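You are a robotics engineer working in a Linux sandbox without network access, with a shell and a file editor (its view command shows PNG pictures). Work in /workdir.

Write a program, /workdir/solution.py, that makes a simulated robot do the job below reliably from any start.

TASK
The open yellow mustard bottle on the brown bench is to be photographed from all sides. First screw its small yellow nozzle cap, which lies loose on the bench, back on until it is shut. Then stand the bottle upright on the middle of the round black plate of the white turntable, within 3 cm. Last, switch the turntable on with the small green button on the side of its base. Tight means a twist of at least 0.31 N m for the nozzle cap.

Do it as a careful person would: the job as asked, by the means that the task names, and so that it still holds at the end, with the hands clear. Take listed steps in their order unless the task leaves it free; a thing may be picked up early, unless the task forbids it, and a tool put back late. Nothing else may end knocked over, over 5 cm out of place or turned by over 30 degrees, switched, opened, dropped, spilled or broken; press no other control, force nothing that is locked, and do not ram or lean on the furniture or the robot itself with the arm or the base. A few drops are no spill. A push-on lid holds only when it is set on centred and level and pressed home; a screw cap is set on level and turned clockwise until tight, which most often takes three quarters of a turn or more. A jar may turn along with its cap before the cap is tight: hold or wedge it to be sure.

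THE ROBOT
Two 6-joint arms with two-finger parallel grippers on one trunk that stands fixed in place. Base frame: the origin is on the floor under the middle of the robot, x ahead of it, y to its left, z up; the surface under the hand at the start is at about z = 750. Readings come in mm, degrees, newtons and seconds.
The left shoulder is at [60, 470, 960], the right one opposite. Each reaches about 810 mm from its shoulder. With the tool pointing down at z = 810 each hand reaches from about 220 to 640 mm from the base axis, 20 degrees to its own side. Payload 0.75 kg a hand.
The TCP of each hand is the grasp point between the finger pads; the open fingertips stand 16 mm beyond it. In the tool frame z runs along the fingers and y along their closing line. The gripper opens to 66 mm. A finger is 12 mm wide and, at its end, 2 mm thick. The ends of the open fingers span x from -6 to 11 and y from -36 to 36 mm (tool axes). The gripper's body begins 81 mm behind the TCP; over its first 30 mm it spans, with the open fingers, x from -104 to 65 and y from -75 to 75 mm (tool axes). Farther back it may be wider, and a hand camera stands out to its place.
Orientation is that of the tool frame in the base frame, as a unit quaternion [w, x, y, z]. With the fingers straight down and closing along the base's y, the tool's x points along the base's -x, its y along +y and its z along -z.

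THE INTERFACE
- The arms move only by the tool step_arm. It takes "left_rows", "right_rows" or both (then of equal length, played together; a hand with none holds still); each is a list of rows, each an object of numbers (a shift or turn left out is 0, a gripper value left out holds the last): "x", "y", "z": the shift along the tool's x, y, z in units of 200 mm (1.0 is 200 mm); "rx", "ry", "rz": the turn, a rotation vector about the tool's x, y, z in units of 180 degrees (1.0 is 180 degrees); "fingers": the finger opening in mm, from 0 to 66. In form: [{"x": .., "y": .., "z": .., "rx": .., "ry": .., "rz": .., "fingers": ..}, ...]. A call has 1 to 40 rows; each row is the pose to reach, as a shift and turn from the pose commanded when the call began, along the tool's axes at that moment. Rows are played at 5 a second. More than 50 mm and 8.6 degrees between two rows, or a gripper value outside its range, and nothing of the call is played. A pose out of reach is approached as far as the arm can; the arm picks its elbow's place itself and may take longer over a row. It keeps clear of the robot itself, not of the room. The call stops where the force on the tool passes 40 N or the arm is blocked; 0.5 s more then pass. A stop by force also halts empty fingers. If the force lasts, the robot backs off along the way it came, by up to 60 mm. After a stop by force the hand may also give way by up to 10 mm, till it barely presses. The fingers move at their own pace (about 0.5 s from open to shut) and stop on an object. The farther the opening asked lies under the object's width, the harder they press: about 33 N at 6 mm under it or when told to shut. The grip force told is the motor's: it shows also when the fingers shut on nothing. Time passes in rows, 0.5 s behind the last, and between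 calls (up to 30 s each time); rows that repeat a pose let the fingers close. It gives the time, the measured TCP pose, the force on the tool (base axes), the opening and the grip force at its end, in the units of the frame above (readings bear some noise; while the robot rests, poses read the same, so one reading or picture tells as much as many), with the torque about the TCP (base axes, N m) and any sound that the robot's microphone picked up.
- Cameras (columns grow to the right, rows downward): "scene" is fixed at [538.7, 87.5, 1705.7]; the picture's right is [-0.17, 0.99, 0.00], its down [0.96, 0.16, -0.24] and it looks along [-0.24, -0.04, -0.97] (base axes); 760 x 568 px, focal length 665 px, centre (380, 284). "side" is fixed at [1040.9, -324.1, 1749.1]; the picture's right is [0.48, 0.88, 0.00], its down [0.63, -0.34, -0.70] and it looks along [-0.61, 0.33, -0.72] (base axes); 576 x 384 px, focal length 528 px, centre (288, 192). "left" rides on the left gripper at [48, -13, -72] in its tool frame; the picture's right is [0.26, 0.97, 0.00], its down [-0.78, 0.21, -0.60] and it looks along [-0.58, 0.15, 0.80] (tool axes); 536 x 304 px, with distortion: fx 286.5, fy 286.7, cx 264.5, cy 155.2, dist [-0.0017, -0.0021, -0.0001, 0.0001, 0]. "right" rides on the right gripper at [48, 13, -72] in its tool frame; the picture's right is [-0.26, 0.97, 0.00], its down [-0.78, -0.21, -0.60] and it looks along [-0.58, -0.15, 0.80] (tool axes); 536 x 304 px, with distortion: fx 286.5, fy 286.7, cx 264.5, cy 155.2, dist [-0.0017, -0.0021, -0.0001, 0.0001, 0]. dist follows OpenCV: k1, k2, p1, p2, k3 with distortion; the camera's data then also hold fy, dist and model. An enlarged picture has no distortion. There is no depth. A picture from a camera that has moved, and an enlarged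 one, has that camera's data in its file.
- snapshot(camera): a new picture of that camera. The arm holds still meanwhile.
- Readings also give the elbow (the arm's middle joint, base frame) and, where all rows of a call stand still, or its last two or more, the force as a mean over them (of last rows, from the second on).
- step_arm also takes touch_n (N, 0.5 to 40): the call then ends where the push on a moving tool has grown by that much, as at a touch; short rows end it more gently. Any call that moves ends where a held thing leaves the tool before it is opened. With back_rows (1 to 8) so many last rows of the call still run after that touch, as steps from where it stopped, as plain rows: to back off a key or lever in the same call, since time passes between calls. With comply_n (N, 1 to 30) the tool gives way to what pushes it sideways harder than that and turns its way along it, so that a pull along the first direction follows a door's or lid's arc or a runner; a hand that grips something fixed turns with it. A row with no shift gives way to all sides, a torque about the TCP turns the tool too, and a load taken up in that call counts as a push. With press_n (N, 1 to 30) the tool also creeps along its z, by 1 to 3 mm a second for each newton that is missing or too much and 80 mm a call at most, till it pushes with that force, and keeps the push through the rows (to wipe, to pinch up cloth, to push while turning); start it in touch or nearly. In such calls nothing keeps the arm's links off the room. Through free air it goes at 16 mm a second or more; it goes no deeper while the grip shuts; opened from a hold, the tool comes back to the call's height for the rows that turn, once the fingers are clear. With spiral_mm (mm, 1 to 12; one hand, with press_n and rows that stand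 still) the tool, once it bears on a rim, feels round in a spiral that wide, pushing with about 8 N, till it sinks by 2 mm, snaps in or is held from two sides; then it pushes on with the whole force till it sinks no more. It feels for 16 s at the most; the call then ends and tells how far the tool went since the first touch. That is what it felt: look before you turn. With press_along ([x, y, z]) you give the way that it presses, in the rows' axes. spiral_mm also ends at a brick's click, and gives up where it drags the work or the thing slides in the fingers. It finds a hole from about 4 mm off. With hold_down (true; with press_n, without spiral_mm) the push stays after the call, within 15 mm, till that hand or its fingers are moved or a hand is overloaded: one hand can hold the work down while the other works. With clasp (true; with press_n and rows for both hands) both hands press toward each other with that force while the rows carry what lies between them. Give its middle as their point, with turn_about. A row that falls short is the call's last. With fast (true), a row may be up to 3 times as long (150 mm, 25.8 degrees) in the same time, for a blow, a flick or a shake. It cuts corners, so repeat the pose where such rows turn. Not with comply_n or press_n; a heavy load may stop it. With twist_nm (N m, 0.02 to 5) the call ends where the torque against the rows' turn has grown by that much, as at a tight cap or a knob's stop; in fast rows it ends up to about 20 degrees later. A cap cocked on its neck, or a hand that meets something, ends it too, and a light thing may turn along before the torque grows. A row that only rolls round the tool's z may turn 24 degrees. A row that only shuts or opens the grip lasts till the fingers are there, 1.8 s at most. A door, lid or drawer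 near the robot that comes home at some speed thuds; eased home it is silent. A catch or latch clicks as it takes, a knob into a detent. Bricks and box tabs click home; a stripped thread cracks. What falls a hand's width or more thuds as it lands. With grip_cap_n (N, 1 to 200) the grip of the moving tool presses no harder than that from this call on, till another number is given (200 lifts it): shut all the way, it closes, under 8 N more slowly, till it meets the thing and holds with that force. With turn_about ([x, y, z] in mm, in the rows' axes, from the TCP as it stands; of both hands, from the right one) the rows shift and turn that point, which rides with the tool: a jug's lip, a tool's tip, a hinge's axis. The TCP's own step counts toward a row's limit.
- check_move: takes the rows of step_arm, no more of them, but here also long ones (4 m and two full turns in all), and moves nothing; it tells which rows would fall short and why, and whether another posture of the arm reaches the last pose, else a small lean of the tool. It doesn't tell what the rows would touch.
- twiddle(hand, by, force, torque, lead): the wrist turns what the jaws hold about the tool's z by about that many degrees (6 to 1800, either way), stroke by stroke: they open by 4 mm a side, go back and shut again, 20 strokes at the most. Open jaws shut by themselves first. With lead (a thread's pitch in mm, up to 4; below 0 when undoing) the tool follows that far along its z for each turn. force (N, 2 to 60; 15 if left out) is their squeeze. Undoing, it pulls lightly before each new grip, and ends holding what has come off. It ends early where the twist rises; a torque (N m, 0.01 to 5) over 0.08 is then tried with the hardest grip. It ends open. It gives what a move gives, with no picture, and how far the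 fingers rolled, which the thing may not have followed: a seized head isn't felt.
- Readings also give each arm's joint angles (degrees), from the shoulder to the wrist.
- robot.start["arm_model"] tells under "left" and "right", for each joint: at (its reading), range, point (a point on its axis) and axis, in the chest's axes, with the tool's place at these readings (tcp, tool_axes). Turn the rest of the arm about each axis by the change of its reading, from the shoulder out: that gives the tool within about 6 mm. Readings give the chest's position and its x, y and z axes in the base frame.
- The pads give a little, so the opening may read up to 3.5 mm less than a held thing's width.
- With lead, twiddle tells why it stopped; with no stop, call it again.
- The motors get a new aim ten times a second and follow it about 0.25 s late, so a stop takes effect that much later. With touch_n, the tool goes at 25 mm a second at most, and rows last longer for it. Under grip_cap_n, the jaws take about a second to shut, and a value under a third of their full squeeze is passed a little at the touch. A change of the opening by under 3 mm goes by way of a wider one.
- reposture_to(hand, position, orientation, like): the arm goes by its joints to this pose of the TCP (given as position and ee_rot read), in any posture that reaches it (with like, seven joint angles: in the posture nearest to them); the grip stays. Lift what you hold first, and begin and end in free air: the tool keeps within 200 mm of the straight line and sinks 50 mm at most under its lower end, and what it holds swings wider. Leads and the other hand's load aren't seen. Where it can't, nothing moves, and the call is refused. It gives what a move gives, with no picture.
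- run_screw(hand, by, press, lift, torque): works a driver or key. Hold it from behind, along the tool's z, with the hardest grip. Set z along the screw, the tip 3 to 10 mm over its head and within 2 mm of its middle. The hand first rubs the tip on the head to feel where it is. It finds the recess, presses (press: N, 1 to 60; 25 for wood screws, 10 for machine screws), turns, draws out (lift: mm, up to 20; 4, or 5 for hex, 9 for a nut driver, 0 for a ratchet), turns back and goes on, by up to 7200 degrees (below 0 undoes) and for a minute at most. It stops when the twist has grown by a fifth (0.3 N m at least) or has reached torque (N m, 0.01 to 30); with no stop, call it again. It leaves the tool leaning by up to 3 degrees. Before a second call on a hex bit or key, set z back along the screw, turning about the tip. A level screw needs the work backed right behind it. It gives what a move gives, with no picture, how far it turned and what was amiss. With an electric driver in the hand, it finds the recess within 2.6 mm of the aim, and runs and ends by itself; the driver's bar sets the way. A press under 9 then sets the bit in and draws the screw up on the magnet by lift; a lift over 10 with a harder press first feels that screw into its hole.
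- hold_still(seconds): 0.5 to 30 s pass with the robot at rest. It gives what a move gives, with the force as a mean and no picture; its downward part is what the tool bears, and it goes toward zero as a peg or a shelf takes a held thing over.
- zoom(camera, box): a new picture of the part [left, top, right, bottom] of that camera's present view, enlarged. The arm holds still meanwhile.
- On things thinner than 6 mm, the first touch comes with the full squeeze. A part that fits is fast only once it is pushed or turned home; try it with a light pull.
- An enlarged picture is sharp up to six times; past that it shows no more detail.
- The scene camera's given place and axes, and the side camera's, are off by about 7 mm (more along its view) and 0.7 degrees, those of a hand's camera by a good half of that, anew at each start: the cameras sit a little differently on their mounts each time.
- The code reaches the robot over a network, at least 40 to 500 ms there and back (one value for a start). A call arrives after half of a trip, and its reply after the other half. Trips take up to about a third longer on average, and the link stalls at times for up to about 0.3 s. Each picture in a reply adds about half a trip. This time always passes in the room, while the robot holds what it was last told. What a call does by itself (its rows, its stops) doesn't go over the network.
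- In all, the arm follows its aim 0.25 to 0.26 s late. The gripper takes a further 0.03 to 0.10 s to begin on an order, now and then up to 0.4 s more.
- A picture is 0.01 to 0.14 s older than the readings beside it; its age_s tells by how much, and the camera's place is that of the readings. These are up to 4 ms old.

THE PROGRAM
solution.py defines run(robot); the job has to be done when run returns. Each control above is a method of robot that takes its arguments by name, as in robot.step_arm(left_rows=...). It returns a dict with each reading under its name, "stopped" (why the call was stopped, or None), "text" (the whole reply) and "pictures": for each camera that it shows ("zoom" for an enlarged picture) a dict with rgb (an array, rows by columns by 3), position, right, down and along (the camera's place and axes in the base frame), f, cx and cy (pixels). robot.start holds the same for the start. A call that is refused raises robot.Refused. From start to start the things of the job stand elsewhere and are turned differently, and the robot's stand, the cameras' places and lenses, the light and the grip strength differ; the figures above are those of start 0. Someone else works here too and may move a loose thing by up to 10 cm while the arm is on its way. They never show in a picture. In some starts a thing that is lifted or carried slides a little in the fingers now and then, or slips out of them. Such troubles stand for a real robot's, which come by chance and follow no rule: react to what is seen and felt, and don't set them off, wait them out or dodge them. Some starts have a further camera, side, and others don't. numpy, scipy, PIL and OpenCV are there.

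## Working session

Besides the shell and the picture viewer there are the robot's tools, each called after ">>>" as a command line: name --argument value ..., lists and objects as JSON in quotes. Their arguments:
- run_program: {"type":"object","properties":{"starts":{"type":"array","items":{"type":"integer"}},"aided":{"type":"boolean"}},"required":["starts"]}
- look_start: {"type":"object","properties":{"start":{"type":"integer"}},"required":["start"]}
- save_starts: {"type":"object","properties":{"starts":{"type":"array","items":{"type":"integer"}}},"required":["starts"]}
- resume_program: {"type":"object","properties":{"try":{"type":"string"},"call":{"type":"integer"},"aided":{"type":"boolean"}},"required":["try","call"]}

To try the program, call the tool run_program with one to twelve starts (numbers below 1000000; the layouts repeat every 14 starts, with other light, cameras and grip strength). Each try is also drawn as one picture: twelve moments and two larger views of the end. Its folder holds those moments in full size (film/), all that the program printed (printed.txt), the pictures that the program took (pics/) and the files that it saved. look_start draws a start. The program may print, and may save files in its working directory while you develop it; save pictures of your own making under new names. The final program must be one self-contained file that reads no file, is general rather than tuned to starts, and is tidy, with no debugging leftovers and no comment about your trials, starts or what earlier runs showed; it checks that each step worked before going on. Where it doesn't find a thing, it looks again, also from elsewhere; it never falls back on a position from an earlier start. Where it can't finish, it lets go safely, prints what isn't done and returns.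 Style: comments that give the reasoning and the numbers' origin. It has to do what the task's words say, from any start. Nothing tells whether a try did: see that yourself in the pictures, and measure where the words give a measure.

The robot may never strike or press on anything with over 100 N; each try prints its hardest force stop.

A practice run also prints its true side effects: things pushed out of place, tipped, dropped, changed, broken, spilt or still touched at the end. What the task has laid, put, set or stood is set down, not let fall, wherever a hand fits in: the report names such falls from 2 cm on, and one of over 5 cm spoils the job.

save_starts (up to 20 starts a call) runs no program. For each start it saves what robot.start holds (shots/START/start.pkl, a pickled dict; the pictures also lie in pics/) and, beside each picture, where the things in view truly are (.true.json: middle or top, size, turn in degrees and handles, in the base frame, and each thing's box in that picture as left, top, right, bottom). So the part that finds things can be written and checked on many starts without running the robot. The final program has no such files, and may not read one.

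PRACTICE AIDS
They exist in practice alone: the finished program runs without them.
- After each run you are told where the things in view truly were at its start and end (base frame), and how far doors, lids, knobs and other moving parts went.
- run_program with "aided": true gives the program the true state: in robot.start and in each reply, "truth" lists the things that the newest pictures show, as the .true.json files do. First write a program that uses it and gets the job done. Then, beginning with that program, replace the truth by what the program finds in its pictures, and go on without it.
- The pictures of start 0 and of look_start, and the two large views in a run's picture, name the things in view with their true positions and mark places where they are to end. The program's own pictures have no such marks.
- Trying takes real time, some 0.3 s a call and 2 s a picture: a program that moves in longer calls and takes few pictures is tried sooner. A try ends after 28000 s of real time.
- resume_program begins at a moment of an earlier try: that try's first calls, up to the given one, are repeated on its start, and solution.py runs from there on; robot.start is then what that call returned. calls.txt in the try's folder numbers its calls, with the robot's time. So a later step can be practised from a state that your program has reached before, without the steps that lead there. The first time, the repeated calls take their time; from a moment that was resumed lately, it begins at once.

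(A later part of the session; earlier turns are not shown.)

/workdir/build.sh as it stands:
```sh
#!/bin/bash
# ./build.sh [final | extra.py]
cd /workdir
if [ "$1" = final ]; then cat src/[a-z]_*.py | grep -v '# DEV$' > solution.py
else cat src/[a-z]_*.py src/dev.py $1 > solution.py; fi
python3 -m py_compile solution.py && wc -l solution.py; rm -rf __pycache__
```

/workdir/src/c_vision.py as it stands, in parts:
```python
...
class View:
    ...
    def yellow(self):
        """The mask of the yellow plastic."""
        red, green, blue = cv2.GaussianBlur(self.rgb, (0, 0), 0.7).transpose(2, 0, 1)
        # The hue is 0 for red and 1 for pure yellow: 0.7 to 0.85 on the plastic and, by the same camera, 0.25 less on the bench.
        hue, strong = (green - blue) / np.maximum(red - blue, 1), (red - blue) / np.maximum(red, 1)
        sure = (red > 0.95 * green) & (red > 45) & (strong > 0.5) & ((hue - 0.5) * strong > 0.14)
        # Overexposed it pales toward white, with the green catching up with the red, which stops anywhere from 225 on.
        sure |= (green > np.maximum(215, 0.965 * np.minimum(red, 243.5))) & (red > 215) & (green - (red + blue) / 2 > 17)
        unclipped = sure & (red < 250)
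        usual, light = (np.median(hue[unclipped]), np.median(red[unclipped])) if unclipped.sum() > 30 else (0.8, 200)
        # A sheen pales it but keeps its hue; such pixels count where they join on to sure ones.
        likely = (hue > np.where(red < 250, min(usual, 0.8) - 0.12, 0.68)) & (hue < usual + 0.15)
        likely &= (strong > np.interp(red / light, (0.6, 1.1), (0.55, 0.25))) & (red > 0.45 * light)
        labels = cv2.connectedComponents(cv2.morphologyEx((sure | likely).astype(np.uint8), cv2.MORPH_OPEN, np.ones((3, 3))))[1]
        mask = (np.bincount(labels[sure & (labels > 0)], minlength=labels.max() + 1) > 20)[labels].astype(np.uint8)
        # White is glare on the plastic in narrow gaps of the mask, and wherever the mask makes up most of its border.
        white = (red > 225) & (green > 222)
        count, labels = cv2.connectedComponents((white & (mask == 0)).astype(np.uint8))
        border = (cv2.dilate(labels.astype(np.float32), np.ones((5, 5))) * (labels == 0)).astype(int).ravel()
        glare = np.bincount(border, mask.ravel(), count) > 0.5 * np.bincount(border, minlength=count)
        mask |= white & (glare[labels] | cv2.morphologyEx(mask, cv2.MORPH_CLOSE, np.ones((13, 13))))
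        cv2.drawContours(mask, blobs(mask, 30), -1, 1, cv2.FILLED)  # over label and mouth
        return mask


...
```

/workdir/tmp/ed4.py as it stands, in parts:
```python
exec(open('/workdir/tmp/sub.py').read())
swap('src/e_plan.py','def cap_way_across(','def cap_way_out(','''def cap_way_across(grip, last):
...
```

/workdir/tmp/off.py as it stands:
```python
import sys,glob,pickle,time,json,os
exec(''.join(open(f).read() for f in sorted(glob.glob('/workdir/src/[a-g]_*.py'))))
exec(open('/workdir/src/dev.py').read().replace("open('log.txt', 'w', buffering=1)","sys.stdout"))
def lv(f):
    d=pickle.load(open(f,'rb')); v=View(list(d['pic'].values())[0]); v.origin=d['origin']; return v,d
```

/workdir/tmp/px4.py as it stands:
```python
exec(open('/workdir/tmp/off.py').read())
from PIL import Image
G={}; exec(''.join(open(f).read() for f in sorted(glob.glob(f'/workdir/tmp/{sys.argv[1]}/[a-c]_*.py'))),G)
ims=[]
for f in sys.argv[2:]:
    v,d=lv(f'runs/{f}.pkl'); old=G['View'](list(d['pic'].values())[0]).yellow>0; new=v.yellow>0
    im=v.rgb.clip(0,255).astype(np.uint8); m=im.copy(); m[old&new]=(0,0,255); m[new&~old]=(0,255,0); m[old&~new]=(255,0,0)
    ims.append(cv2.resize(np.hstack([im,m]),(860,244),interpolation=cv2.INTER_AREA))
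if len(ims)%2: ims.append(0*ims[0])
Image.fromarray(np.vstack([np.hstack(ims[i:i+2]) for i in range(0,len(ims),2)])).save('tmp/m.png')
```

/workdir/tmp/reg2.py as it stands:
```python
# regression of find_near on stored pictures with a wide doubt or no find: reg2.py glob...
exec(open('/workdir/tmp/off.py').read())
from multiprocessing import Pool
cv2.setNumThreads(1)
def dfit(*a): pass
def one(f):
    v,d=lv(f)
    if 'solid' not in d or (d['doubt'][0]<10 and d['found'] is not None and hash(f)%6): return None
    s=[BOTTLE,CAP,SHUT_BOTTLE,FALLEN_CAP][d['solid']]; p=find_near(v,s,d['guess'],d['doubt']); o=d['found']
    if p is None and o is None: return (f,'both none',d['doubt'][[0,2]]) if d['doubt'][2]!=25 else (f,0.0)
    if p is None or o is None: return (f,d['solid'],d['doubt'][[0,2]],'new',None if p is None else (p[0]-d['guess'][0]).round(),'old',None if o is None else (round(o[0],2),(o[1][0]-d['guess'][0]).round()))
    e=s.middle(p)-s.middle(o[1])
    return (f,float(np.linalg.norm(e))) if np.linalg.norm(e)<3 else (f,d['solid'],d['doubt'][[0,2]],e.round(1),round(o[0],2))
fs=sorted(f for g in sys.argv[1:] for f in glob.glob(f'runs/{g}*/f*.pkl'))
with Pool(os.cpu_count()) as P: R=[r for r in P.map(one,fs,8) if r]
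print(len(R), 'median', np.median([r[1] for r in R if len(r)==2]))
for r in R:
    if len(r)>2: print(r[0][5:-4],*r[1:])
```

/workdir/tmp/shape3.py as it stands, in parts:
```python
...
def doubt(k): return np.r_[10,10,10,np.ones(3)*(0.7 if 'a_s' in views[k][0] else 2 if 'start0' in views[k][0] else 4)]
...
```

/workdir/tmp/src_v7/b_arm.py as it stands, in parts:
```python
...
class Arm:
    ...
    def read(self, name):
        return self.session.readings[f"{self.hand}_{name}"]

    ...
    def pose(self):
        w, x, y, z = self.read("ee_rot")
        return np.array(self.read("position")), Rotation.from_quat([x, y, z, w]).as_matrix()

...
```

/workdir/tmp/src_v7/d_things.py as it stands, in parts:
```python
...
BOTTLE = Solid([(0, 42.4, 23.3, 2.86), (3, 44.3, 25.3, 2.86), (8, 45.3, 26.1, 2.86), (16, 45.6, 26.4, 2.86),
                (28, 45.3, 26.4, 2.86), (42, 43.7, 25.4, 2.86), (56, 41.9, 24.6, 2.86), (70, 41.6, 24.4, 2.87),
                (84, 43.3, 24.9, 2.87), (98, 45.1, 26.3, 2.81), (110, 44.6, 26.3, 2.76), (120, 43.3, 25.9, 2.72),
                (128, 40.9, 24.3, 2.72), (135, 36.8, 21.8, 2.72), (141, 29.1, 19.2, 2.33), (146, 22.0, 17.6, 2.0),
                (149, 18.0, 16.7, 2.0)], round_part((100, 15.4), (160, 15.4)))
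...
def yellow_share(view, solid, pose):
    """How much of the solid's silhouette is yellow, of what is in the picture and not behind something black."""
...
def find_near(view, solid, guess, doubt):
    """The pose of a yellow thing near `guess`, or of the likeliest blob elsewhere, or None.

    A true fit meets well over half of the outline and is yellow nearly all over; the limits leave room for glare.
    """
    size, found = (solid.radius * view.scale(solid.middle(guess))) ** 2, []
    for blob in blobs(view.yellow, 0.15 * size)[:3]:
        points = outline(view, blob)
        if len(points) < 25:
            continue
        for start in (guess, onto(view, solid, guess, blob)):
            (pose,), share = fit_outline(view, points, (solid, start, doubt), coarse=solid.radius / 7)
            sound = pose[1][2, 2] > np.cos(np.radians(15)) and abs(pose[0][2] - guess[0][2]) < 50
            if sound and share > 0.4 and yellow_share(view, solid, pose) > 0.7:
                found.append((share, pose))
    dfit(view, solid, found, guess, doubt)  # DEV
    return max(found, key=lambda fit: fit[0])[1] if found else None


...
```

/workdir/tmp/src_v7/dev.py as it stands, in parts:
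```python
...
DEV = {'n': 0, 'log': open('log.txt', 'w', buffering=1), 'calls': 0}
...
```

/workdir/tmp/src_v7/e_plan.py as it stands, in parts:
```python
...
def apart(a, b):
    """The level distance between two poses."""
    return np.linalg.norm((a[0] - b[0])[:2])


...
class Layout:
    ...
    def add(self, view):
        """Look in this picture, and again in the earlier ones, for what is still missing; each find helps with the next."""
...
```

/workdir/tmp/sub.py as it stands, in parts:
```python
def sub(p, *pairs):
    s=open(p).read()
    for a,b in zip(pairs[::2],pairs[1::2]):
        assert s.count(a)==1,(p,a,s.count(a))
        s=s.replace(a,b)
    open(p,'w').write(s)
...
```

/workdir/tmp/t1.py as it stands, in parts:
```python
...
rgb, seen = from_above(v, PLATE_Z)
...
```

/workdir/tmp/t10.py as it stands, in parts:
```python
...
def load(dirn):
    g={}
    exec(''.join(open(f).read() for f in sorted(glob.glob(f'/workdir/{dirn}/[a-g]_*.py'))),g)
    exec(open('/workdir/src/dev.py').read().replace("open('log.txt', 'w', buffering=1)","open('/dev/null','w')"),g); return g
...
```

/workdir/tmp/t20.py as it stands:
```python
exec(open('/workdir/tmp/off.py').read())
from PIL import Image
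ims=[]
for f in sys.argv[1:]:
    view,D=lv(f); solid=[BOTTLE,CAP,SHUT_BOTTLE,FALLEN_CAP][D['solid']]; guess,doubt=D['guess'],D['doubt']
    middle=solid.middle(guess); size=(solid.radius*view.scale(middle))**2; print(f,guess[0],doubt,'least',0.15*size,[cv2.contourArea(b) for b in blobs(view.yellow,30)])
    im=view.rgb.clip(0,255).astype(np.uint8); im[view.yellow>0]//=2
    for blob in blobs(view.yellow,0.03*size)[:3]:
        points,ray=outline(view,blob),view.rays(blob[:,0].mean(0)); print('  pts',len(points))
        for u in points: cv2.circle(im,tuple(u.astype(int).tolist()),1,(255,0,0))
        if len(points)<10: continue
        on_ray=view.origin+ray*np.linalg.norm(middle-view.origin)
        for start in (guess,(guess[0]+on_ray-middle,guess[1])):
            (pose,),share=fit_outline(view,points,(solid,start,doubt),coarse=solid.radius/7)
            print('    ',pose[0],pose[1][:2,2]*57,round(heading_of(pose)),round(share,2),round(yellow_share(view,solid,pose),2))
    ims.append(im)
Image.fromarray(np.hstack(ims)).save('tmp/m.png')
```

View /workdir/tmp/m.png

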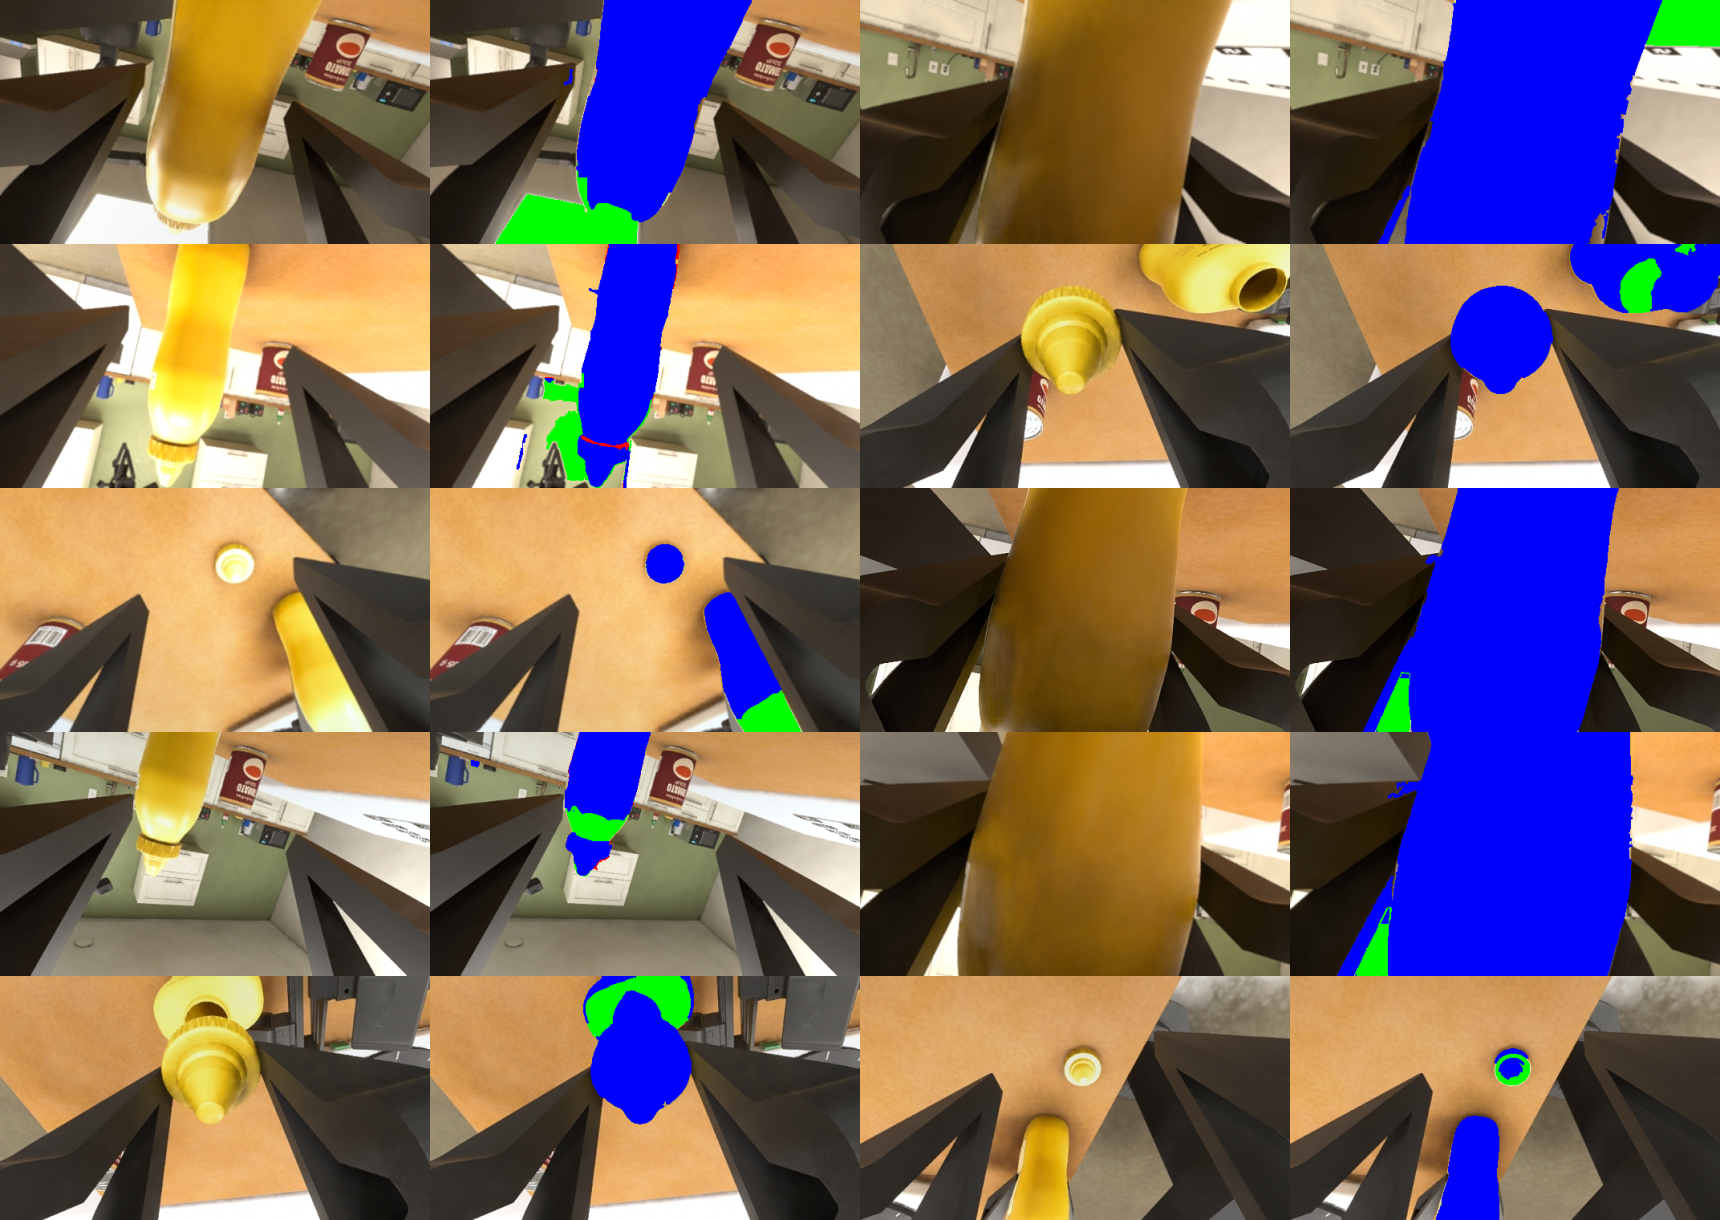

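```bash
cd /workdir && python3 - <<'E'
exec(open('/workdir/tmp/sub.py').read())
sub('/workdir/src/c_vision.py',
'''        # Overexposed it pales toward white, with the green catching up with the red, which stops anywhere from 225 on.
        sure |= (green > np.maximum(215, 0.965 * np.minimum(red, 243.5))) & (red > 215) & (green - (red + blue) / 2 > 17)
''',
'''        # Overexposed it pales toward white: the red stops rising, anywhere from 225 on, and the green catches up.
        sure |= (red > 225) & (green > np.minimum(0.965 * red, 235)) & (green - (red + blue) / 2 > 17)
''',
'''        count, labels = cv2.connectedComponents((white & (mask == 0)).astype(np.uint8))
''','''        white[[0, -1]] = white[:, [0, -1]] = mask[[0, -1]] = mask[:, [0, -1]] = 0  # the frame counts as border too
        count, labels = cv2.connectedComponents((white & (mask == 0)).astype(np.uint8))
''')
E
time python3 tmp/px3.py src_v7 035 040 042 044 049 050
```

```text
still missed
   050_start167/f527 right 0.24 0.14 0 0
   044_start138/f075 right 0.11 0.11 0 0
   044_start140/f022 left 0.08 0.09 0 0
   040_start113/f065 left 0.07 0.08 0 0
   049_start150/f252 left 0.07 0.08 0 5
   040_start122/f179 left 0.06 0.07 0 6
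   042_start129/f071 right 0.07 0.07 0 0
   042_start131/f206 left 0.06 0.07 0 0
   044_start143/f023 left 0.06 0.07 0 51
   035_start106/f065 left 0.06 0.07 0 0
   044_start142/f194 right 0.07 0.07 0 0
   042_start128/f037 right 0.06 0.06 0 0
   042_start130/f029 right 0.06 0.06 0 0
   040_start118/f031 right 0.06 0.06 0 1
added outside
   050_start167/f852 right 0.0 0.0 2645 206
   035_start108/f457 right 0 0 2452 3
   049_start159/f251 left 0 0 1891 188
   035_start105/f180 left 0 0 1882 424
   040_start119/f209 left 0 0 1603 203
   040_start116/f279 left 0 0 1553 525
   040_start117/f170 left 0.0 0.01 1452 25
   040_start112/f243 left 0 0 1008 540
   040_start113/f171 left 0 0 743 509
   040_start122/f066 right 0 0 721 60
   050_start166/f104 right 0 0 581 189
   035_start107/f180 left 0.01 0.01 407 0
   050_start171/f055 left 0 0 282 102
   035_start102/f072 left 0 0 234 192
   042_start124/f020 right 0 0 169 289
   035_start111/f057 left 0 0 140 101
   050_start164/f088 left 0.02 0.02 109 0
   044_start139/f123 left 0 0 93 115
   044_start147/f067 left 0 0 84 193
   049_start151/f044 scene 0 0 84 1
   040_start121/f058 left 0.0 0.01 83 0
   040_start114/f241 scene 0 0 82 0
   049_start158/f103 right 0.0 0.0 76 34
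   044_start145/f029 left 0 0 71 563
lost
   040_start117/f064 left 0.01 0.05 0 5196
   044_start142/f409 right 0.03 0.05 0 0
   044_start145/f057 left 0.0 0.02 0 0
   035_start108/f339 left 0.0 0.02 0 676
   035_start103/f059 left 0.0 0.02 0 0
4872 0.005295168021001916 0.006320685665521271
real	1m37.171s
user	2m21.444s
sys	0m27.796s
```

```bash
cd /workdir && python3 tmp/px4.py src_v7 050_start167/f527 040_start117/f064 040_start117/f170 040_start119/f209 044_start142/f409 040_start116/f279 040_start122/f066 050_start166/f104 049_start151/f044 050_start167/f133
```

```text
(no output)
```

View /workdir/tmp/m.png

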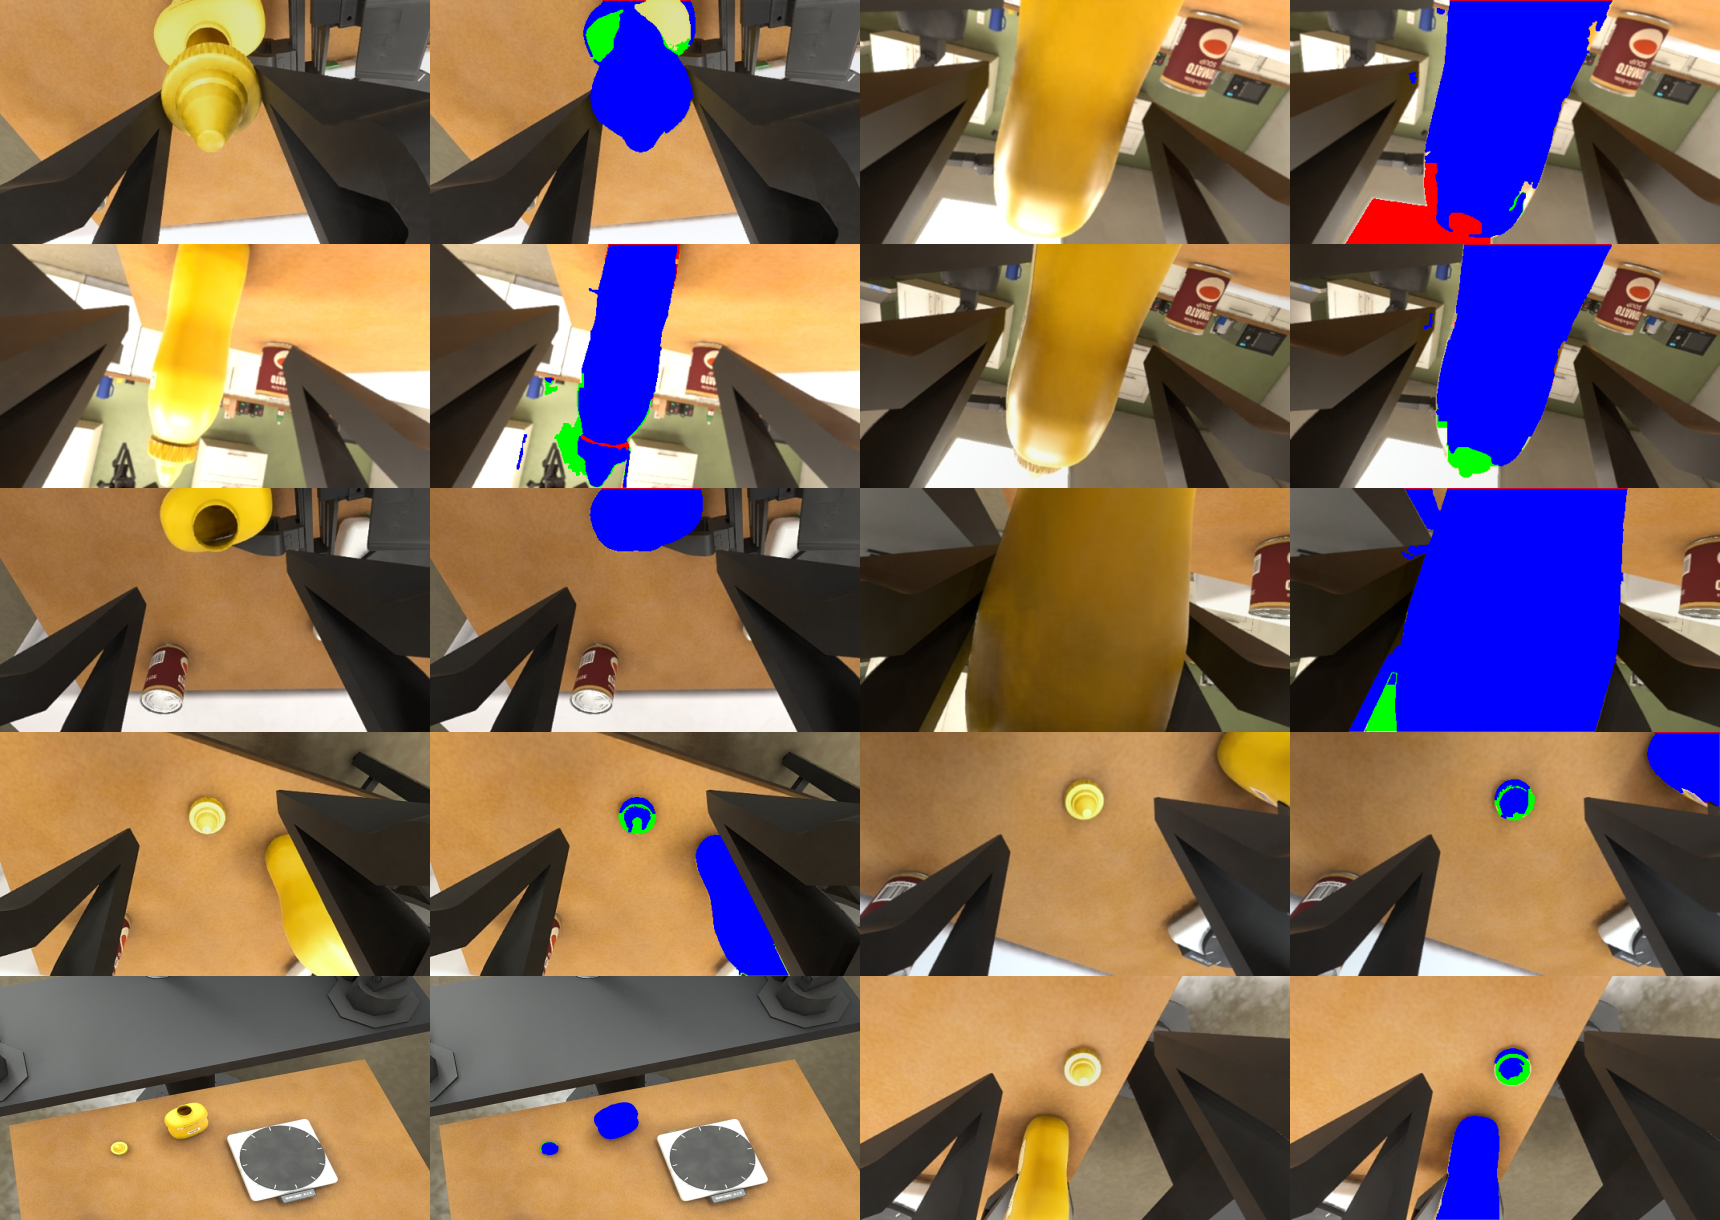

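```bash
cd /workdir && python3 - <<'E'
exec(open('/workdir/tmp/sub.py').read())
sub('/workdir/src/c_vision.py',
'''        likely = (hue > np.where(red < 250, min(usual, 0.8) - 0.12, 0.68)) & (hue < usual + 0.15)
''',
'''        likely = (hue > np.where(red < 250, min(usual, 0.8) - 0.12, 0.68)) & (hue < np.where(red < 215, usual + 0.15, 1.0))
''')
E
time python3 tmp/px3.py src_v7 035 040 042 044 049 050; python3 tmp/t20.py runs/050_start169/f070.pkl runs/050_start169/f102.pkl runs/050_start167/f301.pkl
```

```text
still missed
   050_start167/f527 right 0.24 0.13 0 0
   044_start138/f075 right 0.11 0.11 0 0
   044_start140/f022 left 0.08 0.09 0 0
   040_start113/f065 left 0.07 0.08 0 0
   049_start150/f252 left 0.07 0.08 0 5
   040_start122/f179 left 0.06 0.07 0 6
   042_start129/f071 right 0.07 0.07 0 0
   042_start131/f206 left 0.06 0.07 0 0
   044_start143/f023 left 0.06 0.07 0 51
   035_start106/f065 left 0.06 0.07 0 0
   044_start142/f194 right 0.07 0.07 0 0
   042_start128/f037 right 0.06 0.06 0 0
   042_start130/f029 right 0.06 0.06 0 0
   040_start118/f031 right 0.06 0.06 0 1
added outside
   050_start167/f852 right 0.0 0.0 2645 206
   035_start108/f457 right 0 0 2453 3
   049_start159/f251 left 0 0 1907 188
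   035_start105/f180 left 0 0 1882 424
   040_start119/f209 left 0 0 1629 203
   040_start116/f279 left 0 0 1553 525
   040_start117/f170 left 0.0 0.01 1452 25
   040_start112/f243 left 0 0 1008 540
   040_start113/f171 left 0 0 743 509
   040_start122/f066 right 0 0 721 60
   050_start166/f104 right 0 0 629 189
   035_start107/f180 left 0.01 0.01 407 0
   050_start171/f055 left 0 0 303 102
   035_start102/f072 left 0 0 245 192
   042_start124/f020 right 0 0 179 289
   035_start111/f057 left 0 0 165 101
   042_start130/f096 left 0 0 130 248
   044_start139/f123 left 0 0 128 115
   044_start147/f067 left 0 0 122 193
   050_start164/f088 left 0.02 0.02 109 0
   049_start151/f044 scene 0 0 106 1
   049_start158/f103 right 0.0 0.0 104 34
   040_start114/f241 scene 0 0 95 0
   042_start131/f182 left 0 0 86 83
lost
   040_start117/f064 left 0.01 0.05 0 5196
   044_start142/f409 right 0.03 0.05 0 0
   044_start145/f057 left 0.0 0.02 0 0
   035_start108/f339 left 0.0 0.02 0 676
   035_start103/f059 left 0.0 0.02 0 0
4872 0.005295168021001916 0.006308023018818952
runs/050_start169/f070.pkl [ 298.6 -219.8  750. ] [30.  30.  15.   3.   3.   0.1] least 160.91670053116485 [1897.0, 1801.5]
  pts 50
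     [ 281.2 -103.9  767. ] [0.1 0. ] -4 0.5 0.0
     [280.7 -70.8 781.9] [-0.5 -0.1] -4 1.0 0.94
  pts 135
     [ 305.1 -232.   753.5] [0.1 0.2] -4 1.0 1.0
     [ 305.2 -232.   753.4] [0.1 0.2] -4 1.0 1.0
runs/050_start169/f102.pkl [ 298.5 -219.8  750. ] [30.  30.  15.   3.   3.   0.1] least 162.62408267195164 [2103.0, 1806.5]
  pts 48
     [ 284.7 -106.3  767.1] [-0.3 -0. ] -4 0.46 0.0
     [281.5 -72.2 780.4] [-0.   0.1] -4 1.0 0.94
  pts 137
     [ 305.2 -232.4  752.4] [0.3 0.1] -4 1.0 1.0
     [ 305.1 -232.4  752.4] [0.2 0. ] -4 1.0 1.0
runs/050_start167/f301.pkl [ 355.2 -180.3  752.3] [6.  6.  6.  3.  3.  0.1] least 791.4327162538599 [8264.5, 8239.0]
  pts 66
     [ 359.9 -174.4  758.2] [ 0.5 -1.2] -257 0.0 0.68
     [ 379.2 -139.8  797.9] [ 0.6 -2. ] -257 0.73 0.99
  pts 160
     [ 357.5 -181.5  750.5] [-0.1 -1.8] -257 1.0 1.0
     [ 357.5 -181.5  750.5] [ 0.1 -2.1] -257 1.0 1.0
real	0m59.933s
user	1m49.464s
sys	0m8.073s
```

```bash
cd /workdir && python3 - <<'E'
exec(open('/workdir/tmp/off.py').read())
v,D=lv('runs/050_start167/f527.pkl')
for x,y in [(290,10),(295,30),(305,45),(280,20),(215,30)]:
    c=v.rgb[y-1:y+2,x-1:x+2].mean((0,1)); print((x,y),c, round((c[1]-c[2])/max(c[0]-c[2],1),2), round((c[0]-c[2])/c[0],2), v.yellow[y,x])
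red, green, blue = cv2.GaussianBlur(v.rgb, (0, 0), 0.7).transpose(2, 0, 1)
hue, strong = (green - blue) / np.maximum(red - blue, 1), (red - blue) / np.maximum(red, 1)
sure = (red > 0.95 * green) & (red > 45) & (strong > 0.5) & ((hue - 0.5) * strong > 0.14)
print(np.median(hue[sure]),np.median(red[sure]), yellow_share(v,BOTTLE,D['poses'][1]))
E
```

```text
(290, 10) [222.9 224.5 140.9] 1.02 0.37 0
(295, 30) [223.3 225.4 147.2] 1.03 0.34 0
(305, 45) [223.7 226.1 142.6] 1.03 0.36 0
(280, 20) [222.5 223.8 128.2] 1.01 0.42 0
(215, 30) [222.9 224.2 126.9] 1.01 0.43 1
0.8134537 221.33304 0.9845360824742269
```

```bash
cd /workdir && python3 - <<'E'
exec(open('/workdir/tmp/sub.py').read())
sub('/workdir/src/c_vision.py','np.where(red < 215, usual + 0.15, 1.0))','np.where(red < 205, usual + 0.15, 1.06))')
sub('/workdir/src/d_things.py',
'''                found.append((share, pose))
    dfit(view, solid, found, guess, doubt)  # DEV
''','''                # The bottle's round end, cut by the frame, fits the cap as well as the cap does; the nearer fit is believed.
                found.append((share - 0.1 * np.linalg.norm((pose[0] - guess[0]) / doubt[:3]), pose))
    dfit(view, solid, found, guess, doubt)  # DEV
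''')
E
time python3 tmp/px3.py src_v7 035 040 042 044 049 050 | head -32;  time python3 tmp/reg2.py 042 044 049 050
```

```text
still missed
   044_start138/f075 right 0.11 0.11 0 0
   044_start140/f022 left 0.08 0.09 0 0
   040_start113/f065 left 0.07 0.08 0 0
   049_start150/f252 left 0.07 0.08 0 5
   040_start122/f179 left 0.06 0.07 0 6
   042_start129/f071 right 0.07 0.07 0 0
   042_start131/f206 left 0.06 0.07 0 0
   044_start143/f023 left 0.06 0.07 0 51
   035_start106/f065 left 0.06 0.07 0 0
   044_start142/f194 right 0.07 0.07 0 0
   042_start128/f037 right 0.06 0.06 0 0
   042_start130/f029 right 0.06 0.06 0 0
   040_start118/f031 right 0.06 0.06 0 1
   035_start101/f030 left 0.05 0.05 0 92
added outside
   050_start167/f852 right 0.0 0.0 2645 206
   035_start108/f457 right 0 0 2453 3
   049_start159/f251 left 0 0 1928 186
   035_start105/f180 left 0 0 1882 424
   040_start119/f209 left 0 0 1629 203
   040_start116/f279 left 0 0 1553 525
   040_start117/f170 left 0.0 0.01 1452 25
   040_start112/f243 left 0 0 1010 540
   040_start113/f171 left 0 0 743 509
   040_start122/f066 right 0 0 721 60
   050_start166/f104 right 0 0 629 189
   035_start107/f180 left 0.01 0.01 407 0
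   050_start171/f055 left 0 0 308 102
   035_start102/f072 left 0 0 251 192
   042_start124/f020 right 0 0 179 289
   035_start111/f057 left 0 0 178 101
783 median 0.08587274469635348
042_start125/f056 0 [30. 15.] [-2.6  6.1 -3.8] 0.6
042_start129/f221 2 [ 3. 25.] new [ 2. -2. 11.] old None
042_start129/f225 2 [ 3. 25.] [ 4.6 -3.6  4.2] 0.45
042_start129/f227 2 [ 3. 25.] new [ 3. -4.  9.] old None
042_start131/f182 2 [30. 15.] [-0.6 -1.3 -3. ] 0.63
044_start136/f212 2 [ 3. 25.] new [-5. -2.  1.] old None
044_start137/f181 2 [ 3. 25.] new [-2. -2.  4.] old None
044_start137/f193 2 [ 3. 25.] new [ 3. -4.  2.] old None
044_start139/f058 0 [30. 15.] [-3.   1.3 -1.6] 0.78
044_start139/f123 0 [30. 15.] [ 2.4 -3.2  2.3] 0.68
044_start141/f019 0 [ 3. 25.] new None old (0.41, array([ 0., -2.,  1.]))
044_start141/f230 2 [ 3. 25.] [0.5 0.3 3.9] 0.93
044_start142/f452 2 [30. 15.] [ 0.7 -3.3  4.9] 0.69
044_start143/f176 2 [ 3. 25.] [ 0.4 -0.3  3.5] 0.85
044_start143/f180 2 [ 3. 25.] [ 1.8 -1.3  7.5] 0.64
044_start143/f184 2 [ 3. 25.] [ 1.4 -0.2  6.4] 0.71
044_start143/f194 2 [ 3. 25.] [ 1.2 -0.   6.9] 0.76
044_start145/f196 2 [ 3. 25.] new [ 4. -1.  9.] old None
049_start148/f215 2 [ 3. 25.] new [ 3. -2.  3.] old None
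049_start150/f216 2 [25.  3.] new [7. 6. 1.] old None
049_start150/f217 2 [25.  3.] [  3.9 -15.9  26.2] 0.73
049_start150/f256 2 [ 3. 25.] new [-2. -3. -2.] old None
049_start153/f222 2 [ 3. 25.] [0.5 0.7 3.5] 0.96
049_start155/f170 2 [ 3. 25.] new [-0. -2. -1.] old None
049_start159/f058 0 [ 3. 25.] new [ 0.  2. 14.] old None
049_start159/f090 0 [30. 15.] new [-24.  -1. -18.] old None
049_start159/f106 0 [30. 15.] new [-24.   0. -18.] old None
049_start159/f125 0 [ 3. 25.] new [ 2.  2. 10.] old None
050_start161/f195 2 [ 3. 25.] new [ 3. -2.  0.] old None
050_start163/f190 2 [ 3. 25.] new [-2. -4.  5.] old None
050_start166/f059 0 [ 3. 25.] new [2. 3. 3.] old None
050_start166/f104 1 [30. 15.] [-1.6 -1.1  5.6] 0.5
050_start167/f121 0 [30. 15.] [-0.9  2.9 -0.9] 0.89
050_start167/f133 1 [30. 15.] new [-0. 12. -2.] old None
050_start167/f265 1 [30. 15.] new [ 0. 16. -1.] old None
050_start167/f301 1 [6. 6.] [-22.  -42.1 -47. ] 0.75
050_start167/f646 1 [30. 15.] [ 1.6  0.  -4.9] 0.65
050_start167/f745 1 [30. 15.] new [-1. 15.  2.] old None
050_start167/f777 1 [30. 15.] new [ 0. 16.  1.] old None
050_start167/f972 1 [30. 15.] new [ 2. 11. -2.] old None
050_start169/f070 1 [30. 15.] [  25.  -160.5  -29.3] 1.0
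050_start169/f102 1 [30. 15.] [  25.2 -158.3  -31.2] 1.0
050_start171/f234 2 [ 3. 25.] [-2.8  0.2  4.3] 0.81
real	1m1.263s
user	1m47.560s
sys	0m13.037s

real	0m47.231s
user	1m31.511s
sys	0m1.733s
```

```bash
cd /workdir && cat > tmp/reg3.py <<'E'
# survey regression against a backup: reg3.py BACKUP runs...
exec(open('/workdir/tmp/off.py').read())
from multiprocessing import Pool
cv2.setNumThreads(1)
G={}; exec(''.join(open(f).read() for f in sorted(glob.glob(f'/workdir/tmp/{sys.argv[1]}/[a-e]_*.py'))),G)
def one(f):
    d=pickle.load(open(f,'rb'))
    if set(d)!={'pic','origin'}: return None
    cam,pic=list(d['pic'].items())[0]
    if cam not in ('scene','side') or int(f[-7:-4])>140: return None
    out=[]
    for N in (G,globals()):
        L=N['Layout'](N['BOTTLE'],[]); L.add(N['View'](pic)); out.append((L.bottle,L.cap,L.cap_shape is N['FALLEN_CAP']))
    r=[]
    for a,b in zip(out[0][:2],out[1][:2]):
        r.append('both none' if a is None and b is None else 'old none' if a is None else 'NEW NONE' if b is None else round(float(apart(a,b)),1))
    return f,cam,*r,out[0][2],out[1][2]
fs=sorted(f for g in sys.argv[2:] for f in glob.glob(f'runs/{g}*/f*.pkl'))
with Pool(2) as P: Q=[q for q in P.map(one,fs,8) if q]
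print(len(Q))
for q in Q:
    if any(isinstance(x,str) or x>1.5 for x in q[2:4]) or q[4] or q[5]: print(q)
E
time python3 tmp/reg3.py src_v7 040 042 044 048 049 050
```

```text
177
('runs/044_start142/f108.pkl', 'scene', 0.0, 'both none', False, False)
('runs/044_start142/f109.pkl', 'side', 0.0, 'both none', False, False)
('runs/044_start142/f128.pkl', 'scene', 0.0, 'both none', False, False)
('runs/048_start137/f040.pkl', 'scene', 0.0, 0.0, True, True)
('runs/048_start137/f077.pkl', 'scene', 0.0, 0.0, True, True)
('runs/048_start137/f078.pkl', 'scene', 0.0, 0.0, True, True)
('runs/048_start137/f114.pkl', 'scene', 0.0, 0.0, True, True)
('runs/048_start137/f115.pkl', 'scene', 0.0, 0.0, True, True)
('runs/048_start141/f045.pkl', 'scene', 0.0, 0.0, True, True)
('runs/048_start141/f080.pkl', 'scene', 0.0, 0.0, True, True)
('runs/048_start141/f081.pkl', 'scene', 0.0, 0.0, True, True)
('runs/048_start141/f116.pkl', 'scene', 0.0, 0.0, True, True)
('runs/048_start141/f117.pkl', 'scene', 0.0, 0.0, True, True)
('runs/048_start142/f047.pkl', 'scene', 0.0, 0.0, True, True)
('runs/048_start143/f042.pkl', 'scene', 0.0, 0.0, True, True)
('runs/048_start143/f081.pkl', 'scene', 0.0, 0.0, True, True)
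('runs/048_start143/f082.pkl', 'scene', 0.0, 0.0, True, True)
('runs/048_start143/f115.pkl', 'scene', 0.0, 0.0, True, True)
('runs/048_start143/f116.pkl', 'scene', 0.0, 0.0, True, True)
('runs/048_start145/f041.pkl', 'scene', 0.0, 0.0, True, True)
('runs/048_start145/f078.pkl', 'scene', 0.0, 0.0, True, True)
('runs/048_start145/f079.pkl', 'scene', 0.0, 0.0, True, True)
('runs/048_start145/f116.pkl', 'scene', 0.0, 0.0, True, True)
('runs/048_start145/f117.pkl', 'scene', 0.0, 0.0, True, True)
('runs/048_start146/f041.pkl', 'scene', 0.0, 0.0, True, True)
('runs/048_start146/f086.pkl', 'scene', 0.0, 0.0, True, True)
('runs/048_start146/f087.pkl', 'scene', 0.0, 0.0, True, True)
('runs/048_start146/f123.pkl', 'scene', 0.0, 0.0, True, True)
('runs/048_start146/f124.pkl', 'scene', 0.0, 0.0, True, True)
real	1m11.788s
user	2m16.877s
sys	0m4.307s
```

```bash
cd /workdir && ./build.sh
```

```text
1901 solution.py
```

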